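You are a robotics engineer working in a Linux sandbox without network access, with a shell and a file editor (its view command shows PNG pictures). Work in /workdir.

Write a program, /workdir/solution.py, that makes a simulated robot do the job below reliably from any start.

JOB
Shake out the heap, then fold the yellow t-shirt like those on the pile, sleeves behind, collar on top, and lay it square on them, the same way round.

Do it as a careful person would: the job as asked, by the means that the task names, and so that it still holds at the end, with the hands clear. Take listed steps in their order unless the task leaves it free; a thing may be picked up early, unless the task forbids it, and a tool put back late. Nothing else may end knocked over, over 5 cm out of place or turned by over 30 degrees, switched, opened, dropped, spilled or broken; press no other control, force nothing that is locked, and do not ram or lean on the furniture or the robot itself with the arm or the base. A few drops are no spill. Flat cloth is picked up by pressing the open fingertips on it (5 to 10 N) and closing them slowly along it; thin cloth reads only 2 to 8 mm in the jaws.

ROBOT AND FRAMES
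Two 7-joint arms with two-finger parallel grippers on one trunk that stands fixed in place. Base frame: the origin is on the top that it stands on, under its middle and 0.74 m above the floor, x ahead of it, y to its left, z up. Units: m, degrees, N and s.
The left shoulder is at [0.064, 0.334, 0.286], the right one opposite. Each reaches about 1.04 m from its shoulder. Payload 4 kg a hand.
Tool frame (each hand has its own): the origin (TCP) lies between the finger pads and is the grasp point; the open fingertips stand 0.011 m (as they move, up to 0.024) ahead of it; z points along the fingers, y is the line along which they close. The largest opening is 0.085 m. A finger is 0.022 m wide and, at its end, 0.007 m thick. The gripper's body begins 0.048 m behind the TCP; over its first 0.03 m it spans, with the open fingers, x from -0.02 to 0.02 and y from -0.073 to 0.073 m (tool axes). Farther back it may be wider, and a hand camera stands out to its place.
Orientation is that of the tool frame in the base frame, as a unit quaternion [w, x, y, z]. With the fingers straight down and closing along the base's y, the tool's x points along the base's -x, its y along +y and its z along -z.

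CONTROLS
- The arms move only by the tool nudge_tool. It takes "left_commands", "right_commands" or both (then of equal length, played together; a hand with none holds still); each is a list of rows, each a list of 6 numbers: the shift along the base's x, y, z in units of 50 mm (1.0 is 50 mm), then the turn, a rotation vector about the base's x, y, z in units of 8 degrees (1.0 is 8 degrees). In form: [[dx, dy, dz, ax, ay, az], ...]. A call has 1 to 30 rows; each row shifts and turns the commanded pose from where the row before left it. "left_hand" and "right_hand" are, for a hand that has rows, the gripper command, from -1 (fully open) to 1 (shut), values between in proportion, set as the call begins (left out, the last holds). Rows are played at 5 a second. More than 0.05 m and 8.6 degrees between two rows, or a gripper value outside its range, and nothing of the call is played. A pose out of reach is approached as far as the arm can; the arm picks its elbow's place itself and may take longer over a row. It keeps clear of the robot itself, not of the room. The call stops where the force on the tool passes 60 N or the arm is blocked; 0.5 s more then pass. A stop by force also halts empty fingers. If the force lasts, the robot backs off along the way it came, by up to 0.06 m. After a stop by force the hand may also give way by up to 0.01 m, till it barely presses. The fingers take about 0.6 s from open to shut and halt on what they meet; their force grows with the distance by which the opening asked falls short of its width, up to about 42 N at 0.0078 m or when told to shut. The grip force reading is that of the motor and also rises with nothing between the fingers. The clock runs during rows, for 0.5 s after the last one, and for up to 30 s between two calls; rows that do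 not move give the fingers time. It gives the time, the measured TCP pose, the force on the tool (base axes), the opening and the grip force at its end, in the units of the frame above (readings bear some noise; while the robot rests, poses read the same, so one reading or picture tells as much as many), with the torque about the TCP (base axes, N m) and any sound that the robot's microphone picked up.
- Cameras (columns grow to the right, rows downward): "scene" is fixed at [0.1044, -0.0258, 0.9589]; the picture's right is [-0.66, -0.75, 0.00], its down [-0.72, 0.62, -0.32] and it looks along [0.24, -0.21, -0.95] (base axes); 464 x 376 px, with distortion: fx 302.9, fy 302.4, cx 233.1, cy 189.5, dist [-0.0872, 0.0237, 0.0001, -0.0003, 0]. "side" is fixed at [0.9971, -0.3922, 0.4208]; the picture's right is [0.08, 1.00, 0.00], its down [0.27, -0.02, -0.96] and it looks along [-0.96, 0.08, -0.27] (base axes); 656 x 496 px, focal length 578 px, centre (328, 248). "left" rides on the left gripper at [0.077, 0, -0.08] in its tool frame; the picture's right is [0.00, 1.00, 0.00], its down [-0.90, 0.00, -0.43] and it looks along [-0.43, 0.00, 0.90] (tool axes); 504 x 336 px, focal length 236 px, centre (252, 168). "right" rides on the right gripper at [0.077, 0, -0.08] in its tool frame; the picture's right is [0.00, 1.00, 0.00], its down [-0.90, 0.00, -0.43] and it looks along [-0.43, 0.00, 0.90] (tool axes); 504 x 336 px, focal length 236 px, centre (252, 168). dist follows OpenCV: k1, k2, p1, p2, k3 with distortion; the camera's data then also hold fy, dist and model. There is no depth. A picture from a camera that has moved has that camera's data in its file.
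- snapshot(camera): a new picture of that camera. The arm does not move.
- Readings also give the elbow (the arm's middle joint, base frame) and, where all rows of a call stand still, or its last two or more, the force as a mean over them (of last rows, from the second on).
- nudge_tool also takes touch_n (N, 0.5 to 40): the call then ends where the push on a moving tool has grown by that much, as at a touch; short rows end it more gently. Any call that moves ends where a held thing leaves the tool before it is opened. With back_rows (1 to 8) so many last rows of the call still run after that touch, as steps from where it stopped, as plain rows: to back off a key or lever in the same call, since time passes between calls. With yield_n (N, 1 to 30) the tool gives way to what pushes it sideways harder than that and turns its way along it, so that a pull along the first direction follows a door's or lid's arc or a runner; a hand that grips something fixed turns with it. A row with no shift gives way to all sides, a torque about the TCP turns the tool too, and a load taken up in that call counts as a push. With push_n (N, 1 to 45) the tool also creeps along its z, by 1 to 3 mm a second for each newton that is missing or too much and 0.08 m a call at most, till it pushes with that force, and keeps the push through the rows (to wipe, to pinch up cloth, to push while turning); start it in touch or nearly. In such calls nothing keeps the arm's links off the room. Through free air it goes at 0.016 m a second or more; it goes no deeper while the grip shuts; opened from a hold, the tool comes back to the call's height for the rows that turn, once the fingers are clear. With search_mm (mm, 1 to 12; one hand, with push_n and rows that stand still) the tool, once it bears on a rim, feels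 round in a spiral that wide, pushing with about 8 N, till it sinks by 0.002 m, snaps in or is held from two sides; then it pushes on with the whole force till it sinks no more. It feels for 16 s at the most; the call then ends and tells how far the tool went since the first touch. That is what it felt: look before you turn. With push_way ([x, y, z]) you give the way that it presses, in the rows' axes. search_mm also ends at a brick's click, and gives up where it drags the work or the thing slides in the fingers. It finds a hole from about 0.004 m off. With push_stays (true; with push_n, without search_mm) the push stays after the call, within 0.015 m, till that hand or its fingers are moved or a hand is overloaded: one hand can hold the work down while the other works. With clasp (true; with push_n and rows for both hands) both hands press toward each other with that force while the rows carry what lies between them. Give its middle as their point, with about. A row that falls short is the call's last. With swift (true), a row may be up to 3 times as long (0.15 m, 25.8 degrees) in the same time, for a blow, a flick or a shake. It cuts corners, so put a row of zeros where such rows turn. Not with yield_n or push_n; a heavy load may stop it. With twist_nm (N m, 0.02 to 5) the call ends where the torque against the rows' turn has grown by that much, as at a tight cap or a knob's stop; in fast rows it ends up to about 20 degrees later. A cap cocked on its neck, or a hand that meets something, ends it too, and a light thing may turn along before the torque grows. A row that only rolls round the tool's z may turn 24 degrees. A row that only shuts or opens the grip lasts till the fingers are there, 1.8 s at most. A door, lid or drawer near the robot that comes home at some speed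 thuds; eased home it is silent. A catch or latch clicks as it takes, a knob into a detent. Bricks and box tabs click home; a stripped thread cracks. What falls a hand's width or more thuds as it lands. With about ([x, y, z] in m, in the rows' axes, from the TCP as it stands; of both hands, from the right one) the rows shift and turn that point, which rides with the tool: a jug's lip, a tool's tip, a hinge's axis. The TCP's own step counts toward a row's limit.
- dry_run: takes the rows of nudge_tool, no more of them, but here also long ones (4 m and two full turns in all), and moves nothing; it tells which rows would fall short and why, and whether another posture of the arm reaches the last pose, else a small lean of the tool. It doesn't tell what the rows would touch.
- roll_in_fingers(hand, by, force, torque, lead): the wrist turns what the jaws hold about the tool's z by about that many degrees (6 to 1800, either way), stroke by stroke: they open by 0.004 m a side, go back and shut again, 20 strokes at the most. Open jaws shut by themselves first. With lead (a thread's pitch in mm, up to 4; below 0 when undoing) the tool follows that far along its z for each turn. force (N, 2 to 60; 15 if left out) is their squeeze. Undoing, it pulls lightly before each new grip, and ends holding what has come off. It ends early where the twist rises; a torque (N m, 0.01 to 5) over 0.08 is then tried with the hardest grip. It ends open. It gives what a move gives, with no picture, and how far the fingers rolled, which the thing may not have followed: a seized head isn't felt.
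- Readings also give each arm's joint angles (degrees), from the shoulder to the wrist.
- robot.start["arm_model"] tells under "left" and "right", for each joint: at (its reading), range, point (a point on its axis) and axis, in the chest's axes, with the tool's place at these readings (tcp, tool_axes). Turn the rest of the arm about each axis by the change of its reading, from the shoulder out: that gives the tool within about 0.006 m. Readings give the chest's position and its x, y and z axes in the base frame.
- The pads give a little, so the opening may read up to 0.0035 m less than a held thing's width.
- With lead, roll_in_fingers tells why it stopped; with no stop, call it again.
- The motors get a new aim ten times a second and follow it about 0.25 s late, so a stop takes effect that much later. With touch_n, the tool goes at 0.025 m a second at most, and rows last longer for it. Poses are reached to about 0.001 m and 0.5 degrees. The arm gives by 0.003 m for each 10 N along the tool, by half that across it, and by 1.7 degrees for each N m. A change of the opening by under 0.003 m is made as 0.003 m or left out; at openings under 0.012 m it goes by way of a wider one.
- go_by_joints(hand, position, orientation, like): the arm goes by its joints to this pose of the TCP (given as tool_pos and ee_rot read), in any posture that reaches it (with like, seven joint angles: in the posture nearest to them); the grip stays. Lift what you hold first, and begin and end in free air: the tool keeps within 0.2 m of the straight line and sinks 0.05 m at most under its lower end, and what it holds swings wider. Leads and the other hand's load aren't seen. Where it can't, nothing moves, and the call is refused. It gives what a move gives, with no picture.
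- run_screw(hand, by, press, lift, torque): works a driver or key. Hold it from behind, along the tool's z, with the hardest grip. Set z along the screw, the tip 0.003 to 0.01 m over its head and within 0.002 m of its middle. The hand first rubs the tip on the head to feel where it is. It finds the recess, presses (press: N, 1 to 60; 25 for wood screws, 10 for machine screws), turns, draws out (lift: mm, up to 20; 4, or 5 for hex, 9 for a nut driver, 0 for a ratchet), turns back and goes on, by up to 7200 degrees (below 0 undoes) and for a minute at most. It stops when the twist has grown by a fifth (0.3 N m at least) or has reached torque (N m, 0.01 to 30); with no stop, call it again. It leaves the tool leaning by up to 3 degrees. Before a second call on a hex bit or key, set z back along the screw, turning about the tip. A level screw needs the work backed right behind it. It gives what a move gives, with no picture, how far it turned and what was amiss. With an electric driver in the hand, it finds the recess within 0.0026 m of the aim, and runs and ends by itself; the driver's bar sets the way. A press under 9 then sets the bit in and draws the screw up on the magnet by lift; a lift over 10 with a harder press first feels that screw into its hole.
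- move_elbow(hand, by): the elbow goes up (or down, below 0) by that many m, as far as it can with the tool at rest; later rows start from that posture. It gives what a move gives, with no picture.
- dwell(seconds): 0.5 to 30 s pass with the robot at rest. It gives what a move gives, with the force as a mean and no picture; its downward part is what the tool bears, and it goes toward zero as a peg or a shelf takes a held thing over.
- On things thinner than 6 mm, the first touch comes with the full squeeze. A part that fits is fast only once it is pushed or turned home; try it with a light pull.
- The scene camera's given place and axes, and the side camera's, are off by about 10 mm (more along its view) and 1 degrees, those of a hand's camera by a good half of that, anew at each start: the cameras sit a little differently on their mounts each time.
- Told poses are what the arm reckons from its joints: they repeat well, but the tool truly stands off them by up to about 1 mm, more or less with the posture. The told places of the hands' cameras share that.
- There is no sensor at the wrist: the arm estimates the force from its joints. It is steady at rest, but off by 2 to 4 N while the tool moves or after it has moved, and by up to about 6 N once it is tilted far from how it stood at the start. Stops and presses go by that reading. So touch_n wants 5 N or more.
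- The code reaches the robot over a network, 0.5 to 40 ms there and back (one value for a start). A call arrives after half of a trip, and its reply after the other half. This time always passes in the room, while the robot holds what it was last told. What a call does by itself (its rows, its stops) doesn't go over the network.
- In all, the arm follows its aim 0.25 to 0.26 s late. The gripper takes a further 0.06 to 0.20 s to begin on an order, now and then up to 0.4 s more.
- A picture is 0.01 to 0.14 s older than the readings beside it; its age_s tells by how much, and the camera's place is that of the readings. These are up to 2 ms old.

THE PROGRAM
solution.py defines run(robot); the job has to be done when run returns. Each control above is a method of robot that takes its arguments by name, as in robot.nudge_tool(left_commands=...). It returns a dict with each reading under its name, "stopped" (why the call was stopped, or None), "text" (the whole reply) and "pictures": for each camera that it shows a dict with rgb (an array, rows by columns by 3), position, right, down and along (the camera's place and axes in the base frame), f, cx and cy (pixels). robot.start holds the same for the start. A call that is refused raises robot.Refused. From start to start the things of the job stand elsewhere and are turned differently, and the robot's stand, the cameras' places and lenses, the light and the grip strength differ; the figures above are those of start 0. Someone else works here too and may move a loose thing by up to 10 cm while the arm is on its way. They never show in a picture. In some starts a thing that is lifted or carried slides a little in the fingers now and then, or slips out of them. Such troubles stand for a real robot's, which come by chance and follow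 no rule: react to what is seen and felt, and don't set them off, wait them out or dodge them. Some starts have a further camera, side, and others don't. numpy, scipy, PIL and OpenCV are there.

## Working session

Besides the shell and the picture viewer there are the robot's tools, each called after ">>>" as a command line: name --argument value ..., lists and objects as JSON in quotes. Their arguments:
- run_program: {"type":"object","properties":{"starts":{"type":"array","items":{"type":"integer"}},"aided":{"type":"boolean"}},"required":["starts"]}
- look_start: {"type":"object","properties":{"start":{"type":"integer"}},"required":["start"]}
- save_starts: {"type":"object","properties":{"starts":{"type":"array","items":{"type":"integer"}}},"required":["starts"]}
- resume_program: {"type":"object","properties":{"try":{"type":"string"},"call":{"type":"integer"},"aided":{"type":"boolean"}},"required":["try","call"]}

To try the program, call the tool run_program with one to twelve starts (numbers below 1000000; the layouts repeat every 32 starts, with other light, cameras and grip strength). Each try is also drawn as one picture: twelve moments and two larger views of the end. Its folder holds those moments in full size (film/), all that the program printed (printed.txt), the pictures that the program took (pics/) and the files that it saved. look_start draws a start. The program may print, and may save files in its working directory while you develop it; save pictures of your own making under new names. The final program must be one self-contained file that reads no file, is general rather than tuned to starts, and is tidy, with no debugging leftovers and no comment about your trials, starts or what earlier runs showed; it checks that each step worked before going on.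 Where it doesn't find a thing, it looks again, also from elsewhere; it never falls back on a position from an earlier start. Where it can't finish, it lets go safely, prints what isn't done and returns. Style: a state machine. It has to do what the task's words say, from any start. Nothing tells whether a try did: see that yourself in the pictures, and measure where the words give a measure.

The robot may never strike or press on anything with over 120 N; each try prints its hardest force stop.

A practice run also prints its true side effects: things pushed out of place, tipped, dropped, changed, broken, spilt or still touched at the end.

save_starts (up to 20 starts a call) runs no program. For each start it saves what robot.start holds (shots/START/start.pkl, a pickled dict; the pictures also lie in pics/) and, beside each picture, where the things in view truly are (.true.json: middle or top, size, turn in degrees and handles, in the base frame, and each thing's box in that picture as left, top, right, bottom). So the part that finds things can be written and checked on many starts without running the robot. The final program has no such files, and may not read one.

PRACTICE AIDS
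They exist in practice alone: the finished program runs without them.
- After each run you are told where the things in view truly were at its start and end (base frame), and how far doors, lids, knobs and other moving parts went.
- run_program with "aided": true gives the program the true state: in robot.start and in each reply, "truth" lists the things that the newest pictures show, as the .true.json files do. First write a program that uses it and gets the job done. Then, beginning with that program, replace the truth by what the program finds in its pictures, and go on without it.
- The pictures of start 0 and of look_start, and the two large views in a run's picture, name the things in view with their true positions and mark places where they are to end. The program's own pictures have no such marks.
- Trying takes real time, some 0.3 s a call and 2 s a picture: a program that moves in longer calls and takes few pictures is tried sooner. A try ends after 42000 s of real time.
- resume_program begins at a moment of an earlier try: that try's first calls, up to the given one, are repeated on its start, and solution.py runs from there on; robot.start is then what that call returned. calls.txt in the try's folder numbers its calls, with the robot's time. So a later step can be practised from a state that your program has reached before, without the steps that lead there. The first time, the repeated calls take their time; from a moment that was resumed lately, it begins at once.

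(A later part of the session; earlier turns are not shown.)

```bash
cd /workdir; ls dev runs | head -100; wc -l dev/final.py
```

```text
dev:
base.py
build.sh
cal.py
cal2.py
cfg_calib.py
cfg_mock.py
cfg_reach.py
cfg_real.py
cfg_res.py
clear.py
cloth.py
crop.py
endv.py
exp1.py
exp2.py
exp3.py
exp4.py
exp5.py
exp6.py
exp7.py
final.py
final_v1.py
final_v2.py
final_v3.py
final_v4.py
final_v5.py
fitik.py
fitik2.py
grabs.py
hemtrack.py
jit.py
kin.py
kmock.py
kt.py
lg.sh
mf.py
mkres.py
mock.py
montage.py
mounts.pkl
ort.py
piles.pkl
piles_all.pkl
render.py
show.py
solution_014.py
solution_016.py
solution_017.py
t1.py
t2.py
t3.py
t4.py
t5.py
t6.py
t7.py
tail.py
tails.pkl
tl.py
tp.py
tr.py
ts.py
ts2.py
ts3.py

runs:
004_start0
005_start0
005_start1
005_start10
005_start12
005_start18
005_start2
005_start20
005_start22
005_start3
005_start4
005_start5
005_start9
006_start0
006_start2
006_start3
006_start9
007_start2
008_start2
009_start2
010_start0
010_start2
010_start3
010_start9
011_start9
012_start9
013_start9
014_start0
014_start1
014_start10
014_start19
014_start2
014_start3
015_start0
1243 dev/final.py
```

```bash
cd /workdir; sed -n 1,420p dev/final.py
```

```text
"""Shake out a heaped t-shirt, fold it, and lay it on the pile of folded shirts.

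The job is a state machine (class Job):

  CALIBRATE   find how each hand's camera sits on its mount
  SURVEY      find the shirt and the pile
  PICK_UP     take the heap anywhere, lift it and shake it out
  REGRASP     hand over hand, take the lowest point, until two corners are held
  LAY_OUT     shake the shirt between the hands, draw it onto the table, read its outline
  TAKE_TIPS   take both sleeve tips; laying it out by them bares the hem
  TAKE_HEM    take both hem corners
  TURN_OVER   if it would come to lie face up: lay it crosswise and change hands
  DRAPE       lay it flat and face down, hem toward the robot
  FOLD_LEFT, FOLD_RIGHT   fold each side with its sleeve onto the back
  FOLD_HALF   bring the hem up to the shoulders
  STACK       take the packet by its shoulders and turn it over onto the pile
  INSPECT     compare it with the pile
  RECOVER     after a setback, begin again from what is still held

Lengths are in m and angles in degrees. A pose is [x, y, z, yaw, lean x, lean y]: the place of
the fingertips, the heading of the hand's camera side (the jaws close at right angles to it),
and how far the fingers point away from straight down, toward x and toward y.
"""
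from collections import Counter
from contextlib import suppress
from enum import Enum, auto
from itertools import combinations

import cv2
import numpy as np
from scipy import ndimage
from scipy.optimize import least_squares
from scipy.spatial.transform import Rotation

# The robot and its table.
HANDS = ("left", "right")
SIGN = {"left": 1, "right": -1}
OTHER = {"left": "right", "right": "left"}
SHOULDER = {"left": np.array([0.06, 0.33, 0.286]), "right": np.array([0.06, -0.33, 0.286])}
TIP_AHEAD = 0.024       # shut fingertips ahead of the TCP
WRIST_BEHIND = 0.334    # wrist behind the fingertips
BASE_CLEARANCE = 0.082  # from a fingertip to the axis of an arm's base
OPEN = 0.085
EMPTY = 0.0008          # shut jaws that read less than this hold nothing
FREE_ROWS = 212         # rows of a hand's picture that its own fingers leave free
TABLE_FRONT = 0.55
TABLE_RIGHT = -0.38
HANG_X = 0.44           # the shirt is hung up here, on the middle line, over the table
TIME_LIMIT = 900.0
ROUND_TIME = 280.0      # from picking the shirt up to laying it on the pile

# The shirt, lying flat: u across it, v from the hem toward the collar.
HEM, ARMPIT, CUFF = (0.175, 0.0), (0.173, 0.285), (0.214, 0.283)
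TIP, SHOULDER_SEAM, NECK = (0.253, 0.385), (0.15, 0.443), (0.056, 0.478)
SHOULDER_U = 0.082      # the folded shirt is carried by its shoulders, this far from its middle
SHOULDER_SLOPE = {"left": 18, "right": 24}
CLOTH_STIFFNESS = 230   # N/m, between two hands
PILE_TOP = 0.041


class Setback(Exception):
    """A step did not work, but the job can be taken up again."""


class GiveUp(Exception):
    """The job cannot be finished."""


# ---------------------------------------------------------------- geometry

def unit(heading):
    return np.array([np.cos(np.radians(heading)), np.sin(np.radians(heading))])


def heading_of(vector):
    return np.degrees(np.arctan2(vector[1], vector[0]))


def nearest_angle(angle, near, period=360):
    return near + (angle - near + period / 2) % period - period / 2


def pose(x, y, z, yaw=0.0, lean_x=0.0, lean_y=0.0):
    return np.array([x, y, z, yaw, lean_x, lean_y], float)


def raised(place, by):
    return place + pose(0, 0, by)


def at_height(place, z):
    return raised(place, z - place[2])


def orientation(place):
    lean = Rotation.from_rotvec([place[5], -place[4], 0], degrees=True)
    return lean * Rotation.from_euler("xz", [180, place[3]], degrees=True)


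def finger_axis(place):
    return orientation(place).apply([0, 0, 1])


def wrist_of(place):
    return place[:3] - WRIST_BEHIND * finger_axis(place)


def level(hand, x, y, z, lean=88):
    """A pose with the fingers about level, pointing at the other hand's side, camera on top."""
    return pose(x, y, z, -90 * SIGN[hand], 0, -lean * SIGN[hand])


def beyond_reach(hand, place):
    """By how much the wrist would be too near to its shoulder or too far from it."""
    distance = np.linalg.norm(wrist_of(place) - SHOULDER[hand])
    return max(0.255 - distance, distance - 0.7, 0)


def leaned_into_reach(hand, place, heading):
    """The pose, leaned along a heading as little as brings it within reach, or as near as may be."""
    leaned = [place + pose(0, 0, 0, 0, *(lean * unit(heading))) for lean in sorted(range(-27, 28, 3), key=abs)]
    return min(leaned, key=lambda place: beyond_reach(hand, place))


def pinch_pose(hand, point, closing):
    """A reachable pose at a point of the table whose jaws close about along a heading."""
    toward = heading_of(point - SHOULDER[hand][:2])
    for off in (0, 20, -20, 40, -40, 60, -60, 90):
        yaw = nearest_angle(closing + off + 90, toward, 180)
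        place = leaned_into_reach(hand, pose(*point, 0, yaw), yaw)
        if not beyond_reach(hand, place):
            return place
    raise Setback("the cloth lies out of reach")


class Frame:
    """Axes on the table: v along a heading, u to the left of it."""

    def __init__(self, origin, heading):
        self.origin, self.heading = np.array(origin, float), heading
        self.axes = np.array([unit(heading + 90), unit(heading)])

    def xy(self, uv):
        return self.origin + np.asarray(uv) @ self.axes

    def uv(self, xy):
        return (np.asarray(xy)[..., :2] - self.origin) @ self.axes.T

    def shifted(self, u, v, turn=0.0):
        return Frame(self.xy((u, v)), self.heading + turn)

    def pose(self, u, v, z, yaw=0.0, lean_u=0.0, lean_v=0.0):
        return pose(*self.xy((u, v)), z, self.heading + yaw, *(np.array([lean_u, lean_v]) @ self.axes))


# ---------------------------------------------------------------- seeing

def colour_ratios(picture):
    """Logarithms of red over green and of blue over green, and the green itself."""
    rgb = cv2.GaussianBlur(picture["rgb"].astype(np.float32), (0, 0), 0.6) + 6
    return np.log(rgb[..., 0] / rgb[..., 1]), np.log(rgb[..., 2] / rgb[..., 1]), rgb[..., 1]


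def yellow(picture):
    red, blue, green = colour_ratios(picture)
    plain = -blue - 1.5 * np.abs(red - 0.15) > 0.5
    glaring = (green > 225) & (-blue > 0.15) & (-blue > 3.5 * red) & (red > -0.05)
    return plain | glaring


def project(picture, points):
    """Columns and rows at which points show in a picture."""
    rays = points - picture["position"]
    scale = picture["f"] / np.maximum(rays @ picture["along"], 1e-3)
    return picture["cx"] + scale * (rays @ picture["right"]), picture["cy"] + scale * (rays @ picture["down"])


def rays_of(picture, columns, rows):
    """The rays through some pixels, each of length 1 along the camera's view."""
    return picture["along"] + (np.multiply.outer(columns - picture["cx"], picture["right"])
                               + np.multiply.outer(rows - picture["cy"], picture["down"])) / picture["f"]


def remounted(picture, error):
    """The picture with its camera shifted (m) and turned (radians) in the camera's own axes."""
    names = "right", "down", "along"
    axes = np.array([picture[name] for name in names])
    turned = Rotation.from_rotvec(error[3:]).as_matrix().T @ axes
    return {**picture, **dict(zip(names, turned)), "position": picture["position"] + error[:3] @ axes}


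def features(picture):
    """Pixels and descriptions of the distinct spots in a hand's picture, its own fingers left out."""
    grey = cv2.cvtColor(picture["rgb"], cv2.COLOR_RGB2GRAY)
    free = np.zeros_like(grey)
    free[:FREE_ROWS - 8] = free[:300, 185:320] = 1
    finder = cv2.SIFT_create(contrastThreshold=0.006, edgeThreshold=8, enable_precise_upscale=True)
    spots, descriptions = finder.detectAndCompute(grey, free)
    return np.array([spot.pt for spot in spots]), descriptions


def crossing(a, b, pixels_a, pixels_b):
    """By how much the rays through matching pixels of two pictures miss each other, and at what height."""
    rays_a, rays_b = rays_of(a, *pixels_a.T), rays_of(b, *pixels_b.T)
    normals, baseline = np.cross(rays_a, rays_b), b["position"] - a["position"]
    sizes = np.linalg.norm(normals, axis=1) + 1e-9
    depths = np.sum(np.cross(baseline, rays_b) * normals, axis=1) / sizes ** 2
    return normals @ baseline / sizes, a["position"][2] + depths * rays_a[:, 2]


def mounting_error(pictures):
    """The shift and turn of a hand's camera with which its pictures of the table agree best, or None."""
    spots, pairs = [features(picture) for picture in pictures], []
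    for a, b in combinations([index for index, (pixels, _) in enumerate(spots) if len(pixels) > 1], 2):
        found = np.array([(best.queryIdx, best.trainIdx)
                          for best, second in cv2.BFMatcher().knnMatch(spots[a][1], spots[b][1], k=2)
                          if best.distance < 0.8 * second.distance], int).reshape(-1, 2)
        pixels_a, pixels_b = spots[a][0][found[:, 0]], spots[b][0][found[:, 1]]
        miss, height = crossing(pictures[a], pictures[b], pixels_a, pixels_b)
        likely = (np.abs(miss) < 0.025) & (np.abs(height) < 0.12)
        pairs.append((a, b, pixels_a[likely], pixels_b[likely]))

    def misfits(error):
        """The error in parts of a usual one, then the misses in mm."""
        views = [remounted(picture, error) for picture in pictures]
        return np.concatenate([error / np.repeat([0.005, 0.009], 3)]
                              + [1000 * crossing(views[a], views[b], *pixels)[0] for a, b, *pixels in pairs])

    error = np.zeros(6)
    for loss in ("soft_l1", "cauchy"):
        error = least_squares(misfits, error, loss=loss, x_scale=0.005).x
    return error if np.sum(np.abs(misfits(error)) < 1.5) > 60 else None


def largest_part(mask):
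    labels, count = ndimage.label(mask)
    if count == 0:
        return mask
    return labels == 1 + np.argmax(np.bincount(labels.ravel())[1:])


class TopView:
    """A picture laid onto a level plane, as a grid over the table."""

    CELL = 0.002
    CORNER = np.array([-0.1, -0.55])
    SHAPE = (400, 650)

    def __init__(self, picture, height):
        cells = np.moveaxis(np.indices(self.SHAPE), 0, -1) * self.CELL + self.CORNER
        columns, rows = project(picture, np.dstack([cells, np.full(self.SHAPE, height)]))
        self.maps = columns.astype(np.float32), rows.astype(np.float32)

    def sample(self, image):
        return cv2.remap(image.astype(np.float32), *self.maps, cv2.INTER_LINEAR)

    def blob(self, mask):
        """The largest patch of a picture's mask, on the grid and without holes."""
        patch = largest_part(ndimage.binary_opening(self.sample(mask) > 0.5, iterations=2))
        return ndimage.binary_fill_holes(patch)

    def points(self, cells):
        return np.argwhere(cells) * self.CELL + self.CORNER


class Shirt:
    """The yellow cloth as one picture shows it from above."""

    def __init__(self, picture, height=0.008):
        view = TopView(picture, height)
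        self.cells = view.blob(yellow(picture))
        self.points = view.points(self.cells)
        self.area = len(self.points) * TopView.CELL ** 2
        red, blue, _ = colour_ratios(picture)
        self.bluish = view.points((view.sample(blue - red) > 0.2) & self.cells)

    def shows_print(self, pile=None):
        """Whether the print on the chest shows; blue that a pile may show through a gap is left out."""
        points = self.bluish[pile.gap(self.bluish) > 0.024] if pile else self.bluish
        return len(points) * TopView.CELL ** 2 > 1.5e-4

    def corner(self, near, outward, radius=0.06):
        """The point near a place that lies farthest along a heading, or None."""
        points = self.points[np.linalg.norm(self.points - near, axis=1) < radius]
        if len(points) < 30:
            return None
        reach = points @ unit(outward)
        tip = points[reach > reach.max() - 0.004].mean(axis=0)
        return tip + (reach.max() - tip @ unit(outward)) * unit(outward)

    def bare_hem(self):
        """The frame at the middle of the hem, if that lies free and straight at the far side; else None."""
        frame = Frame(self.points.mean(axis=0), 0)
        for _ in range(2):
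            left, right = (self.corner(frame.origin, frame.heading + turn, np.inf) for turn in (45, -45))
            frame = Frame((left + right) / 2, heading_of(left - right) - 90)
        uv = frame.uv(self.points)
        behind = (np.abs(uv - (0, -0.06)) < (0.13, 0.045)).all(axis=1).sum() * TopView.CELL ** 2 / (0.26 * 0.09)
        straight = uv[:, 1].max() < 0.035 and behind > 0.95 and abs(frame.heading) < 31
        return frame if straight and abs(np.linalg.norm(left - right) - 2 * HEM[0]) < 0.03 else None

    def fit(self, outline, frame):
        """Lay an outline on the cloth's edge, starting from a frame: the misfit and its frame."""
        gap = ndimage.distance_transform_edt(self.cells == ndimage.binary_erosion(self.cells))
        gap = np.minimum(gap * TopView.CELL, 0.04)
        dots = np.concatenate([np.linspace(a, b, int(np.linalg.norm(b - a) / 0.015) + 1, endpoint=False)
                               for a, b in zip(outline, outline[1:])])
        dots = dots[dots[:, 1] > 0.11]
        shifts = np.mgrid[-0.06:0.061:0.005, -0.11:0.031:0.005].reshape(2, -1).T
        best = np.inf, frame
        for turn in range(-18, 19, 2):
            turned = frame.shifted(0, 0, turn)
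            places = turned.xy(shifts[:, None] + dots)
            cells = np.clip(np.rint((places - TopView.CORNER) / TopView.CELL), 0, np.array(TopView.SHAPE) - 1)
            misfit = gap[tuple(cells.astype(int).T)].T
            misfit = np.where(places[..., 0] > TABLE_FRONT + 0.03, np.minimum(misfit, 0.015), misfit).mean(axis=1)
            if misfit.min() < best[0]:
                best = misfit.min(), turned.shifted(*shifts[misfit.argmin()])
        return best

    def span(self, frame, v):
        """The least and the greatest u of the cloth at a v of a frame."""
        uv = frame.uv(self.points)
        across = uv[np.abs(uv[:, 1] - v) < 0.003, 0]
        if len(across) == 0:
            raise Setback("the shirt is shorter than it should be")
        return np.array([across.min(), across.max()])

    def body_frame(self, heading):
        """The frame of cloth that lies along a heading, from the middle of its near end along its sides."""
        frame = Frame(self.points.mean(axis=0), heading)
        for _ in range(2):
            frame = frame.shifted(0, np.percentile(frame.uv(self.points)[:, 1], 0.5))
            stations = np.arange(0.04, 0.205, 0.01)
            slope, offset = np.polyfit(stations, [self.span(frame, v).mean() for v in stations], 1)
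            frame = frame.shifted(offset, 0, np.degrees(np.arctan(slope)))
        return frame


def rectangle(points, heading):
    """The frame at the middle of the rectangle round some points, and its width and length."""
    angle = cv2.minAreaRect((points * 1000).astype(np.float32))[2]
    frame = Frame(points.mean(axis=0), nearest_angle(angle, heading, 90))
    low, high = np.percentile(frame.uv(points), [0.2, 99.8], axis=0)
    return frame.shifted(*(low + high) / 2), high - low


def end_of(points, frame, u, sign=1):
    """The v at which the cloth ends, along a frame or against it, over a finger's width at a u."""
    uv = frame.uv(points)
    along = uv[np.abs(uv[:, 0] - u) < 0.011, 1]
    if len(along) == 0:
        raise Setback("the shirt is narrower than it should be")
    return sign * np.max(sign * along)


def shoulder_line(points, frame, beyond):
    """The frame midway between the shoulders, which lie beyond a v of a frame, and how far the left one leads."""
    uv = frame.uv(points)
    uv = uv[np.abs(uv[:, 0]) < 0.15]
    if np.sum(uv[:, 1] > beyond) < 1000:
        raise Setback("the shoulders are not where they should be")
    chest = uv[np.abs(uv[:, 1] - np.percentile(uv[:, 1], 99.5) + 0.06) < 0.015, 0]
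    middle = np.percentile(chest, [0.5, 99.5]).mean()
    left, right = (end_of(points, frame, middle + sign * SHOULDER_U) for sign in (1, -1))
    return frame.shifted(middle, (left + right) / 2), (left - right) / 2


class Pile:
    """The top shirt of the pile; its frame's v points away from the collar."""

    def __init__(self, frame, size):
        self.frame, self.size = frame, size

    def gap(self, points):
        """How far points of the table lie outside the pile; below zero on it."""
        out = np.abs(self.frame.uv(points)) - self.size / 2
        return np.linalg.norm(np.maximum(out, 0), axis=-1) + np.minimum(out.max(axis=-1), 0)

    @classmethod
    def find(cls, picture):
        view = TopView(picture, PILE_TOP - 0.014)
        red, blue, _ = colour_ratios(picture)
        rows, columns = np.indices(red.shape)
        rays = rays_of(picture, columns, rows)
        y = picture["position"][1] + rays[..., 1] * picture["position"][2] / np.maximum(-rays[..., 2], 1e-3)
        dyed = (red < -0.25) & (blue - red > 0.3) & (y > TABLE_RIGHT + 0.1)
        cells = view.blob(dyed)
        if cells.sum() * TopView.CELL ** 2 < 0.03:
            return None
        top_colour = np.median(view.sample(blue)[cells])
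        points = view.points(view.blob(dyed & (np.abs(blue - top_colour) < 0.4)))
        if len(points) * TopView.CELL ** 2 < 0.03:
            return None
        frame, size = rectangle(points, 0)
        # Its shaded rim does not show in the top shirt's colour.
        return cls(frame, size + 0.012) if 0.17 < size.min() and size.max() < 0.3 else None


def hanging_mask(picture):
    """The yellow cloth that hangs into a hand's picture from above."""
    labels, _ = ndimage.label(ndimage.binary_opening(yellow(picture)[:FREE_ROWS]))
    return ndimage.binary_fill_holes(np.isin(labels, labels[1][labels[1] > 0]))


def lowest_pixel(picture):
    """Column and row of the lowest end of the hanging cloth, or None."""
    rows, columns = np.nonzero(hanging_mask(picture))
    if len(rows) < 150:
        return None
    return np.array([columns[rows >= rows.max() - 8].mean(), rows.max()])


def shading(picture, mask):
    """Light and shade on the cloth, against a plain ground."""
    shade = cv2.GaussianBlur(np.log(picture["rgb"][:FREE_ROWS, :, :2].mean(axis=2, dtype=np.float32) + 8), (0, 0), 0.7)
    return np.where(mask, shade - np.median(shade[mask]), np.float32(0.5))


def likeness(a, b):
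```

```bash
cd /workdir; sed -n 420,820p dev/final.py
```

```text
def likeness(a, b):
    """How well two pictures agree round each pixel."""
    def mean(image):
        return cv2.blur(image, (9, 9))

    spread = (mean(a * a) - mean(a) ** 2) * (mean(b * b) - mean(b) ** 2)
    return (mean(a * b) - mean(a) * mean(b)) / np.sqrt(np.abs(spread) + 1e-8) - 2 * np.minimum(np.abs(a - b), 0.3)


def hanging_surface(pictures):
    """Points on the lower end of hanging cloth: each pixel of the first picture, at the depth
    at which the other pictures agree best with it."""
    masks = [hanging_mask(picture) for picture in pictures]
    shades = [shading(picture, mask) for picture, mask in zip(pictures, masks)]
    rows, columns = np.nonzero(masks[0])
    window = np.s_[max(rows.max() - 60, 0):rows.max() + 6, max(columns.min() - 5, 0):columns.max() + 6]
    rows, columns = (index[window] for index in np.indices(masks[0].shape))
    cloth, eye, rays = masks[0][window], pictures[0]["position"], rays_of(pictures[0], columns, rows)
    depths, scores = 1 / np.linspace(1 / 0.1, 1 / 0.4, 100), []
    for depth in depths:
        score = 0
        for picture, shade in zip(pictures[1:], shades[1:]):
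            maps = [coordinate.astype(np.float32) for coordinate in project(picture, eye + depth * rays)]
            score += likeness(shades[0][window], cv2.remap(shade, *maps, cv2.INTER_LINEAR, None, cv2.BORDER_REPLICATE))
        scores.append(cv2.GaussianBlur(score * cloth, (0, 0), 6))
    return (eye + depths[np.argmax(scores, axis=0), None] * rays)[cloth]


def lowest_tail(cloth):
    """The middle of the lowest few centimetres of hanging cloth, at the height of its end."""
    bottom = np.partition(cloth[:, 2], 10)[10]
    end = cloth[cloth[:, 2] <= bottom + 0.005]
    end = end[np.argmin(np.linalg.norm(end - np.median(end, axis=0), axis=1))]
    tail = cloth[(cloth[:, 2] < bottom + 0.03) & (np.linalg.norm(cloth[:, :2] - end[:2], axis=1) < 0.035)]
    return np.r_[np.median(tail[:, :2], axis=0), bottom]


def diagonal_outline(hand):
    """The outline of a shirt that was drawn along by a hem corner and, in one hand, the far sleeve
    tip, in the frame of the hands; the free tip is its fourth point."""
    points = np.vstack([HEM, ARMPIT, CUFF, TIP, SHOULDER_SEAM, NECK, np.array([NECK, SHOULDER_SEAM, TIP]) * [-1, 1]])
    held = Frame((points[0] + points[-1]) / 2, heading_of(points[0] - points[-1]) + 90)
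    return held.uv(points) * [SIGN[hand], 1]


# ---------------------------------------------------------------- moving

class Arms:
    """Both arms, moved by poses of the fingertips."""

    def __init__(self, robot):
        self.robot, self.readings = robot, robot.start
        self.mounts = dict.fromkeys(HANDS, np.zeros(6))

    @property
    def time(self):
        return self.readings["time"]

    def pose(self, hand):
        w, x, y, z = self.readings[hand + "_ee_rot"]
        turn = Rotation.from_quat([x, y, z, w])
        axis = turn.apply([0, 0, 1])
        lean = np.degrees(np.arccos(np.clip(-axis[2], -1, 1))) * unit(heading_of(axis))
        place = pose(*(self.readings[hand + "_tool_pos"] + TIP_AHEAD * axis), 0, *lean)
        yaw = heading_of((Rotation.from_rotvec([lean[1], -lean[0], 0], degrees=True).inv() * turn).apply([1, 0, 0]))
        # Of the yaws a full turn apart, the one that the wrist's last joint stands at.
        toward = heading_of(place[:2] - SHOULDER[hand][:2])
        place[3] = nearest_angle(yaw, toward - SIGN[hand] * self.readings[hand + "_joint angles"][6])
        return place

    def holds(self, hand):
        return EMPTY < self.readings[hand + "_opening"] < 0.02

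    def expect_hold(self, *hands):
        for hand in hands:
            if not self.holds(hand):
                raise Setback(f"the {hand} hand holds no cloth")

    def tension(self):
        """How hard the cloth draws the hands toward each other."""
        return (self.readings["right_ft_force"][1] - self.readings["left_ft_force"][1]) / 2

    def look(self, hand):
        return remounted(self.robot.snapshot(camera=hand)["pictures"][hand], self.mounts[hand])

    def _call(self, control, **arguments):
        try:
            self.readings = control(**arguments)
        except self.robot.Refused as refusal:
            raise Setback(f"a move was refused ({refusal})") from None
        if self.readings["stopped"] and "touch_n" not in arguments:
            raise Setback(f"a move was stopped ({self.readings['stopped']})")

    def _play(self, rows, widths, **options):
        for hand, width in widths.items():
            options[hand + "_hand"] = float(np.clip(1 - 2 * width / OPEN, -1, 1))
        for first in range(0, max(map(len, rows.values())), 30):
            commands = {hand + "_commands": np.asarray(part[first:first + 30], float).tolist()
                        for hand, part in rows.items()}
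            self._call(self.robot.nudge_tool, **commands, **options)

    def move(self, paths, widths=None, step=0.09, turn=20):
        """Lead each hand through its poses, in step, by at most so much a row, and see that it arrives."""
        widths = widths or {}
        tracks = self._follow({**{hand: [self.pose(hand)] for hand in widths}, **paths}, widths, step, turn)
        misses = self._misses(tracks)
        if misses[-1] > 0.012:
            # Long rows fall short where the joints must turn fast: go the rest of the way in short ones.
            reached = min(np.argmin(misses), len(misses) - 2)
            self._follow({hand: track[reached + 1:] for hand, track in tracks.items()}, {}, 0.025, 6)
            if self._misses(tracks)[-1] > 0.03:
                raise Setback("a hand did not get where it was sent")

    def _misses(self, tracks):
        """How far the hands stand from each stage of their tracks; 10 degrees count as 0.02 m."""
        weights = np.repeat([1, 0.002], 3)
        return np.max([np.linalg.norm((track - self.pose(hand)) * weights, axis=1)
                       for hand, track in tracks.items()], axis=0)

    def _follow(self, paths, widths, step, turn, **options):
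        tracks = {hand: [self.pose(hand)] for hand in paths}
        for leg in range(max(map(len, paths.values()))):
            ways = {hand: path[min(leg, len(path) - 1)] - tracks[hand][-1] for hand, path in paths.items()}
            count = max(max(np.linalg.norm(way[:3]) / step, np.linalg.norm(way[3:]) / turn) for way in ways.values())
            for hand, way in ways.items():
                tracks[hand] += list(tracks[hand][-1] + np.linspace(0, way, max(int(np.ceil(count)), 1) + 1)[1:])
        if step > 0.045 or turn > 8:
            options["swift"] = True
        self._play({hand: list(map(self._row, track, track[1:])) for hand, track in tracks.items()}, widths, **options)
        return tracks

    def touch(self, hand, place):
        """Go toward a pose until the hand meets something."""
        self._follow({hand: [place]}, {}, 0.01, 8, touch_n=6)

    @staticmethod
    def _row(start, end):
        shift = end[:3] - start[:3] - TIP_AHEAD * (finger_axis(end) - finger_axis(start))
        turn = (orientation(end) * orientation(start).inv()).as_rotvec(degrees=True)
        return np.r_[shift / 0.05, turn / 8]

    def grip(self, hands, width, **options):
        self._play({hand: np.zeros((1, 6)) for hand in hands}, dict.fromkeys(hands, width), **options)

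    def wait(self, seconds):
        self._call(self.robot.dwell, seconds=seconds)

    def shake(self, hands, height, times=2):
        down, up = [0, 0, -height / 0.05, 0, 0, 0], [0, 0, height / 0.05, 0, 0, 0]
        self._play({hand: [down, up] * times for hand in hands}, {}, swift=True)
        self.expect_hold(*hands)

    def raise_elbows(self, hands, limit=35):
        """Bring up an elbow that has swung far round the line from shoulder to wrist."""
        for hand in hands:
            line = wrist_of(self.pose(hand)) - SHOULDER[hand]
            out = np.cross(line, self.readings[hand + "_elbow"] - SHOULDER[hand])
            upright = np.cross(line, [0, 0, 1])
            if out @ upright < np.cos(np.radians(limit)) * np.linalg.norm(out) * np.linalg.norm(upright):
                self._call(self.robot.move_elbow, hand=hand, by=0.3)

    def unwind(self, hands):
        """Undo the twist that an upright upper arm gathers between its first and third joints."""
        self.raise_elbows(hands)
        for hand in hands:
            angles = list(self.readings[hand + "_joint angles"])
            if abs(angles[2]) > 30 and abs(angles[1]) < 25:
                angles[:3] = nearest_angle(angles[0] - angles[2], 0), 0, 0
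                with suppress(self.robot.Refused):
                    self.readings = self.robot.go_by_joints(hand=hand, position=self.readings[hand + "_tool_pos"],
                                                            orientation=self.readings[hand + "_ee_rot"], like=angles)

    def hover(self, places, width, via=None, height=0.07):
        """Bring the opened hands above their places."""
        via = via or {}
        self.move({hand: via.get(hand, []) + [raised(place, height)] for hand, place in places.items()},
                  dict.fromkeys(places, width))
        self.raise_elbows(places)

    def pinch(self, places, slack=None):
        """Press the fingertips on flat cloth and close them along it, shifting by the slack."""
        self.move({hand: [raised(place, 0.003 + 0.011 * np.sin(np.radians(np.linalg.norm(place[4:]))))]
                   for hand, place in places.items()}, step=0.035, turn=8)
        rows = {hand: np.zeros((3, 6)) for hand in places}
        for hand, shift in (slack or {}).items():
            rows[hand][2, :2] = shift / 0.05
        self._play(rows, {}, push_n=7)
        self.grip(places, 0, push_n=7)

    def let_go(self, paths, width=0.024):
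        """Open a little and follow paths that stroke the pinched cloth flat."""
        self.grip(paths, width)
        self.move(paths, step=0.06)


# ---------------------------------------------------------------- the job

class State(Enum):
    CALIBRATE = auto()
    SURVEY = auto()
    PICK_UP = auto()
    REGRASP = auto()
    LAY_OUT = auto()
    TAKE_TIPS = auto()
    TAKE_HEM = auto()
    TURN_OVER = auto()
    DRAPE = auto()
    FOLD_LEFT = auto()
    FOLD_RIGHT = auto()
    DRAW_IN = auto()
    TAKE_SHOULDERS = auto()
    STACK = auto()
    INSPECT = auto()
    RECOVER = auto()
    DONE = auto()


class Job:
    """Each state is the method of its name, which returns the next state."""

    TABLE_VIEW = pose(0.38, -0.13, 0.445, 0, 5)
    STRIP_VIEW = pose(0.38, -0.13, 0.37, 0, 7)
    PILE_VIEW = pose(0.32, 0.27, 0.336, 0, 11)
    # Frames to fold in, at the middle of the hem; its right corner is as near to the arm's base as may be.
    WORKPLACES = [Frame((0.105, -0.271), heading).shifted(HEM[0], 0) for heading in (0, -2, -4)]

    def __init__(self, robot):
        self.arms = Arms(robot)
        self.state = State.CALIBRATE
        self.pile = None        # the pile, as last seen
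        self.shirt = None       # the shirt, as last seen
        self.heaped = True      # the shirt still lies as it was found
        self.holder = None      # the hand by which the shirt hangs
        self.grabs = 0          # lowest points taken since it was picked up
        self.drop = None        # how far it is expected to hang down from that hand
        self.visits = Counter()  # how often each state was entered since it was picked up
        self.span = None        # distance of the hands at which it is just taut
        self.targets = {}       # corners to take next: hand -> (point, outward heading)
        self.slant = 0.0        # how far the left shoulder is held ahead of the middle between the two
        self.face_up = False    # draped by its hem as it is, it would lie face up

    def run(self):
        try:
            while self.state is not State.DONE:
                if self.arms.time > TIME_LIMIT:
                    raise GiveUp("the time is up")
                self.step()
            print("The shirt lies folded on the pile.")
        except GiveUp as reason:
            self.put_down()
            print(f"Not done: the shirt is not neatly folded on the pile; {reason} ({self.state.name}).")

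    def step(self):
        self.visits[self.state] += 1
        try:
            self.state = getattr(self, self.state.name.lower())()
        except (Setback, ValueError, IndexError) as setback:  # the last two: a picture that makes no sense
            print(f"{self.state.name}: {setback}.")
            if self.state is State.RECOVER:
                self.arms.wait(2)
            self.state = State.RECOVER

    # ---- looking

    def clear_of_table(self, hand):
        """A hand's pose, taken up from the table and away from the arms' bases and the other hand."""
        x, y, z, *turn = self.arms.pose(hand)
        too_near = max(0.24 - np.linalg.norm(self.arms.pose(OTHER[hand])[:3] - (x, y, z)), 0)
        return pose(max(x, 0.17), y + SIGN[hand] * too_near / 2, max(z, 0.18), *turn)

    def pile_view(self):
        if self.pile is None:
            return self.PILE_VIEW
        x, y = self.pile.frame.origin
        return pose(max(x - 0.02, 0.3), y, *self.PILE_VIEW[2:])

    def step_back(self, view=TABLE_VIEW):
        """Open hands: the right one looks down on the table, the left one on the pile."""
        self.arms.move({"left": [self.clear_of_table("left"), self.pile_view()],
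                        "right": [self.clear_of_table("right"), view]}, dict.fromkeys(HANDS, OPEN))
        self.arms.unwind(HANDS)

    def see_shirt(self, height=0.008):
        """Look for the shirt with the right hand, from other places too if need be."""
        start = self.arms.pose("right")
        for shift in (None, (0.1, 0, 0.05), (0, -0.15, 0.05), (0.05, 0.12, 0.1)):
            if shift:
                self.arms.move({"right": [start + pose(*shift)]})
            self.shirt = Shirt(self.arms.look("right"), height)
            if self.shirt.area > 0.01:
                return self.shirt
        raise GiveUp("it is nowhere to be seen on the table")

    def see_pile(self):
        """Look for the pile with the left hand, from other places too if need be."""
        start = self.arms.pose("left")
        for shift in (None, (0, 0, 0.12), (0.05, 0.15, 0.1), (0.1, -0.08, 0.1)):
            if shift:
                self.arms.move({"left": [start + pose(*shift)]})
            pile = Pile.find(self.arms.look("left"))
            if pile:
                self.pile = pile
                return pile
        raise GiveUp("the pile is nowhere to be seen")

    def workplace(self):
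        """The frame in which to fold: the straightest one whose left sleeve is clear of the pile."""
        sleeve = np.linspace(CUFF, TIP, 10) + (0.01, 0)
        clear = [frame for frame in self.WORKPLACES if self.pile.gap(frame.xy(sleeve)).min() > 0.004]
        return (clear + self.WORKPLACES[-1:])[0]

    def calibrate(self):
        arms, pictures = self.arms, {hand: [] for hand in HANDS}
        places = {"left": pose(0.34, 0.25, 0.3), "right": pose(0.38, -0.2, 0.3)}
        arms.move({hand: [self.clear_of_table(hand)] for hand in HANDS}, dict.fromkeys(HANDS, OPEN))
        for change in (pose(0, 0, 0, -90), pose(-0.03, 0, 0.03, 0, 25), pose(0, 0, 0, 90), pose(0, 0, 0.08, 0, 5)):
            arms.move({hand: [places[hand] + change] for hand in HANDS})
            for hand in HANDS:
                pictures[hand].append(arms.look(hand))
        for hand in HANDS:
            error = mounting_error(pictures[hand])
            if error is None:
                print(f"The {hand} camera could not be checked; it is taken to sit as told.")
            else:
                arms.mounts[hand] = error
        return State.SURVEY

    # ---- shaking out

    def survey(self):
        self.step_back()
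        self.see_shirt(0.05 if self.heaped else 0.015)
        if self.pile is None:
            self.see_pile()
        return State.PICK_UP

    def pick_up(self):
        arms = self.arms
        arms.move({"right": [level("right", 0.52, -0.33, 0.3)]})
        points = self.look_from_above()
        if self.heaped:
            self.heaped = False
            arms.move({"left": [pose(*points.mean(axis=0), z, -90) for z in (0.15, 0.05)]}, step=0.05)
            arms.grip(["left"], 0)
        else:
            self.pinch_anywhere(points)
        arms.expect_hold("left")
        self.visits.clear()
        arms.move({"left": [at_height(arms.pose("left"), 0.3), level("left", HANG_X, 0, 0.58)]})
        return self.shake_out("left", 0.3)

    def look_from_above(self):
        """The shirt's points as the left hand sees them from above, wherever it lies by then."""
        points = self.shirt.points
        for _ in range(3):
            middle = points.mean(axis=0)
            self.arms.move({"left": [pose(*middle, 0.26, -90)]})
            points = Shirt(self.arms.look("left"), 0.06 if self.heaped else 0.035).points
            if len(points) < 1200:
                raise Setback("the shirt is no longer where it was seen")
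            if np.linalg.norm(points.mean(axis=0) - middle) < 0.03:
                break
        return points

    def pinch_anywhere(self, points):
        """Pinch the shirt with the left hand near an end of it, however high it lies there."""
        handy = points[(points[:, 0] > 0.18) & (points[:, 0] < TABLE_FRONT - 0.02) & (points[:, 1] > -0.3)
                       & (np.linalg.norm(points - SHOULDER["left"][:2], axis=1) > 0.2)]
        if len(handy) == 0:
            handy = points
        middle = handy.mean(axis=0)
        end = handy[np.argmax(np.linalg.norm(handy - middle, axis=1))]
        outward = heading_of(end - middle)
        inset = min(0.035 * self.visits[State.PICK_UP], np.linalg.norm(end - middle))
        place = pinch_pose("left", end - inset * unit(outward), outward)
        self.arms.hover({"left": place}, 0.05, height=0.1)
        self.arms.touch("left", raised(place, -0.005))
        self.arms.grip(["left"], 0, push_n=7)

    def shake_out(self, hand, drop):
        """Shake the shirt that hangs about so far from one hand, and go on hand over hand."""
        self.holder, self.grabs, self.drop = hand, 0, drop
        self.arms.shake([hand], 0.13, times=3)
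        return State.REGRASP

    def regrasp(self):
        arms, holder, seeker = self.arms, self.holder, OTHER[self.holder]
        if self.visits[State.REGRASP] > 10:
            self.put_down()
            return State.SURVEY
        tail = self.find_tail()
        length = arms.pose(holder)[2] - tail[2]
        grab = level(seeker, *tail, lean=100)
        grab[:3] += 0.026 * finger_axis(grab)
        before = grab + pose(0, 0.1 * SIGN[seeker], -0.03)
        arms.move({seeker: [before, raised(grab, -0.03), raised(grab, 0.026)]}, step=0.05)
        arms.grip([seeker], 0)
        if not arms.holds(seeker):
            arms.move({seeker: [before]}, {seeker: OPEN})
            arms.shake([holder], 0.1)
            return State.REGRASP
```

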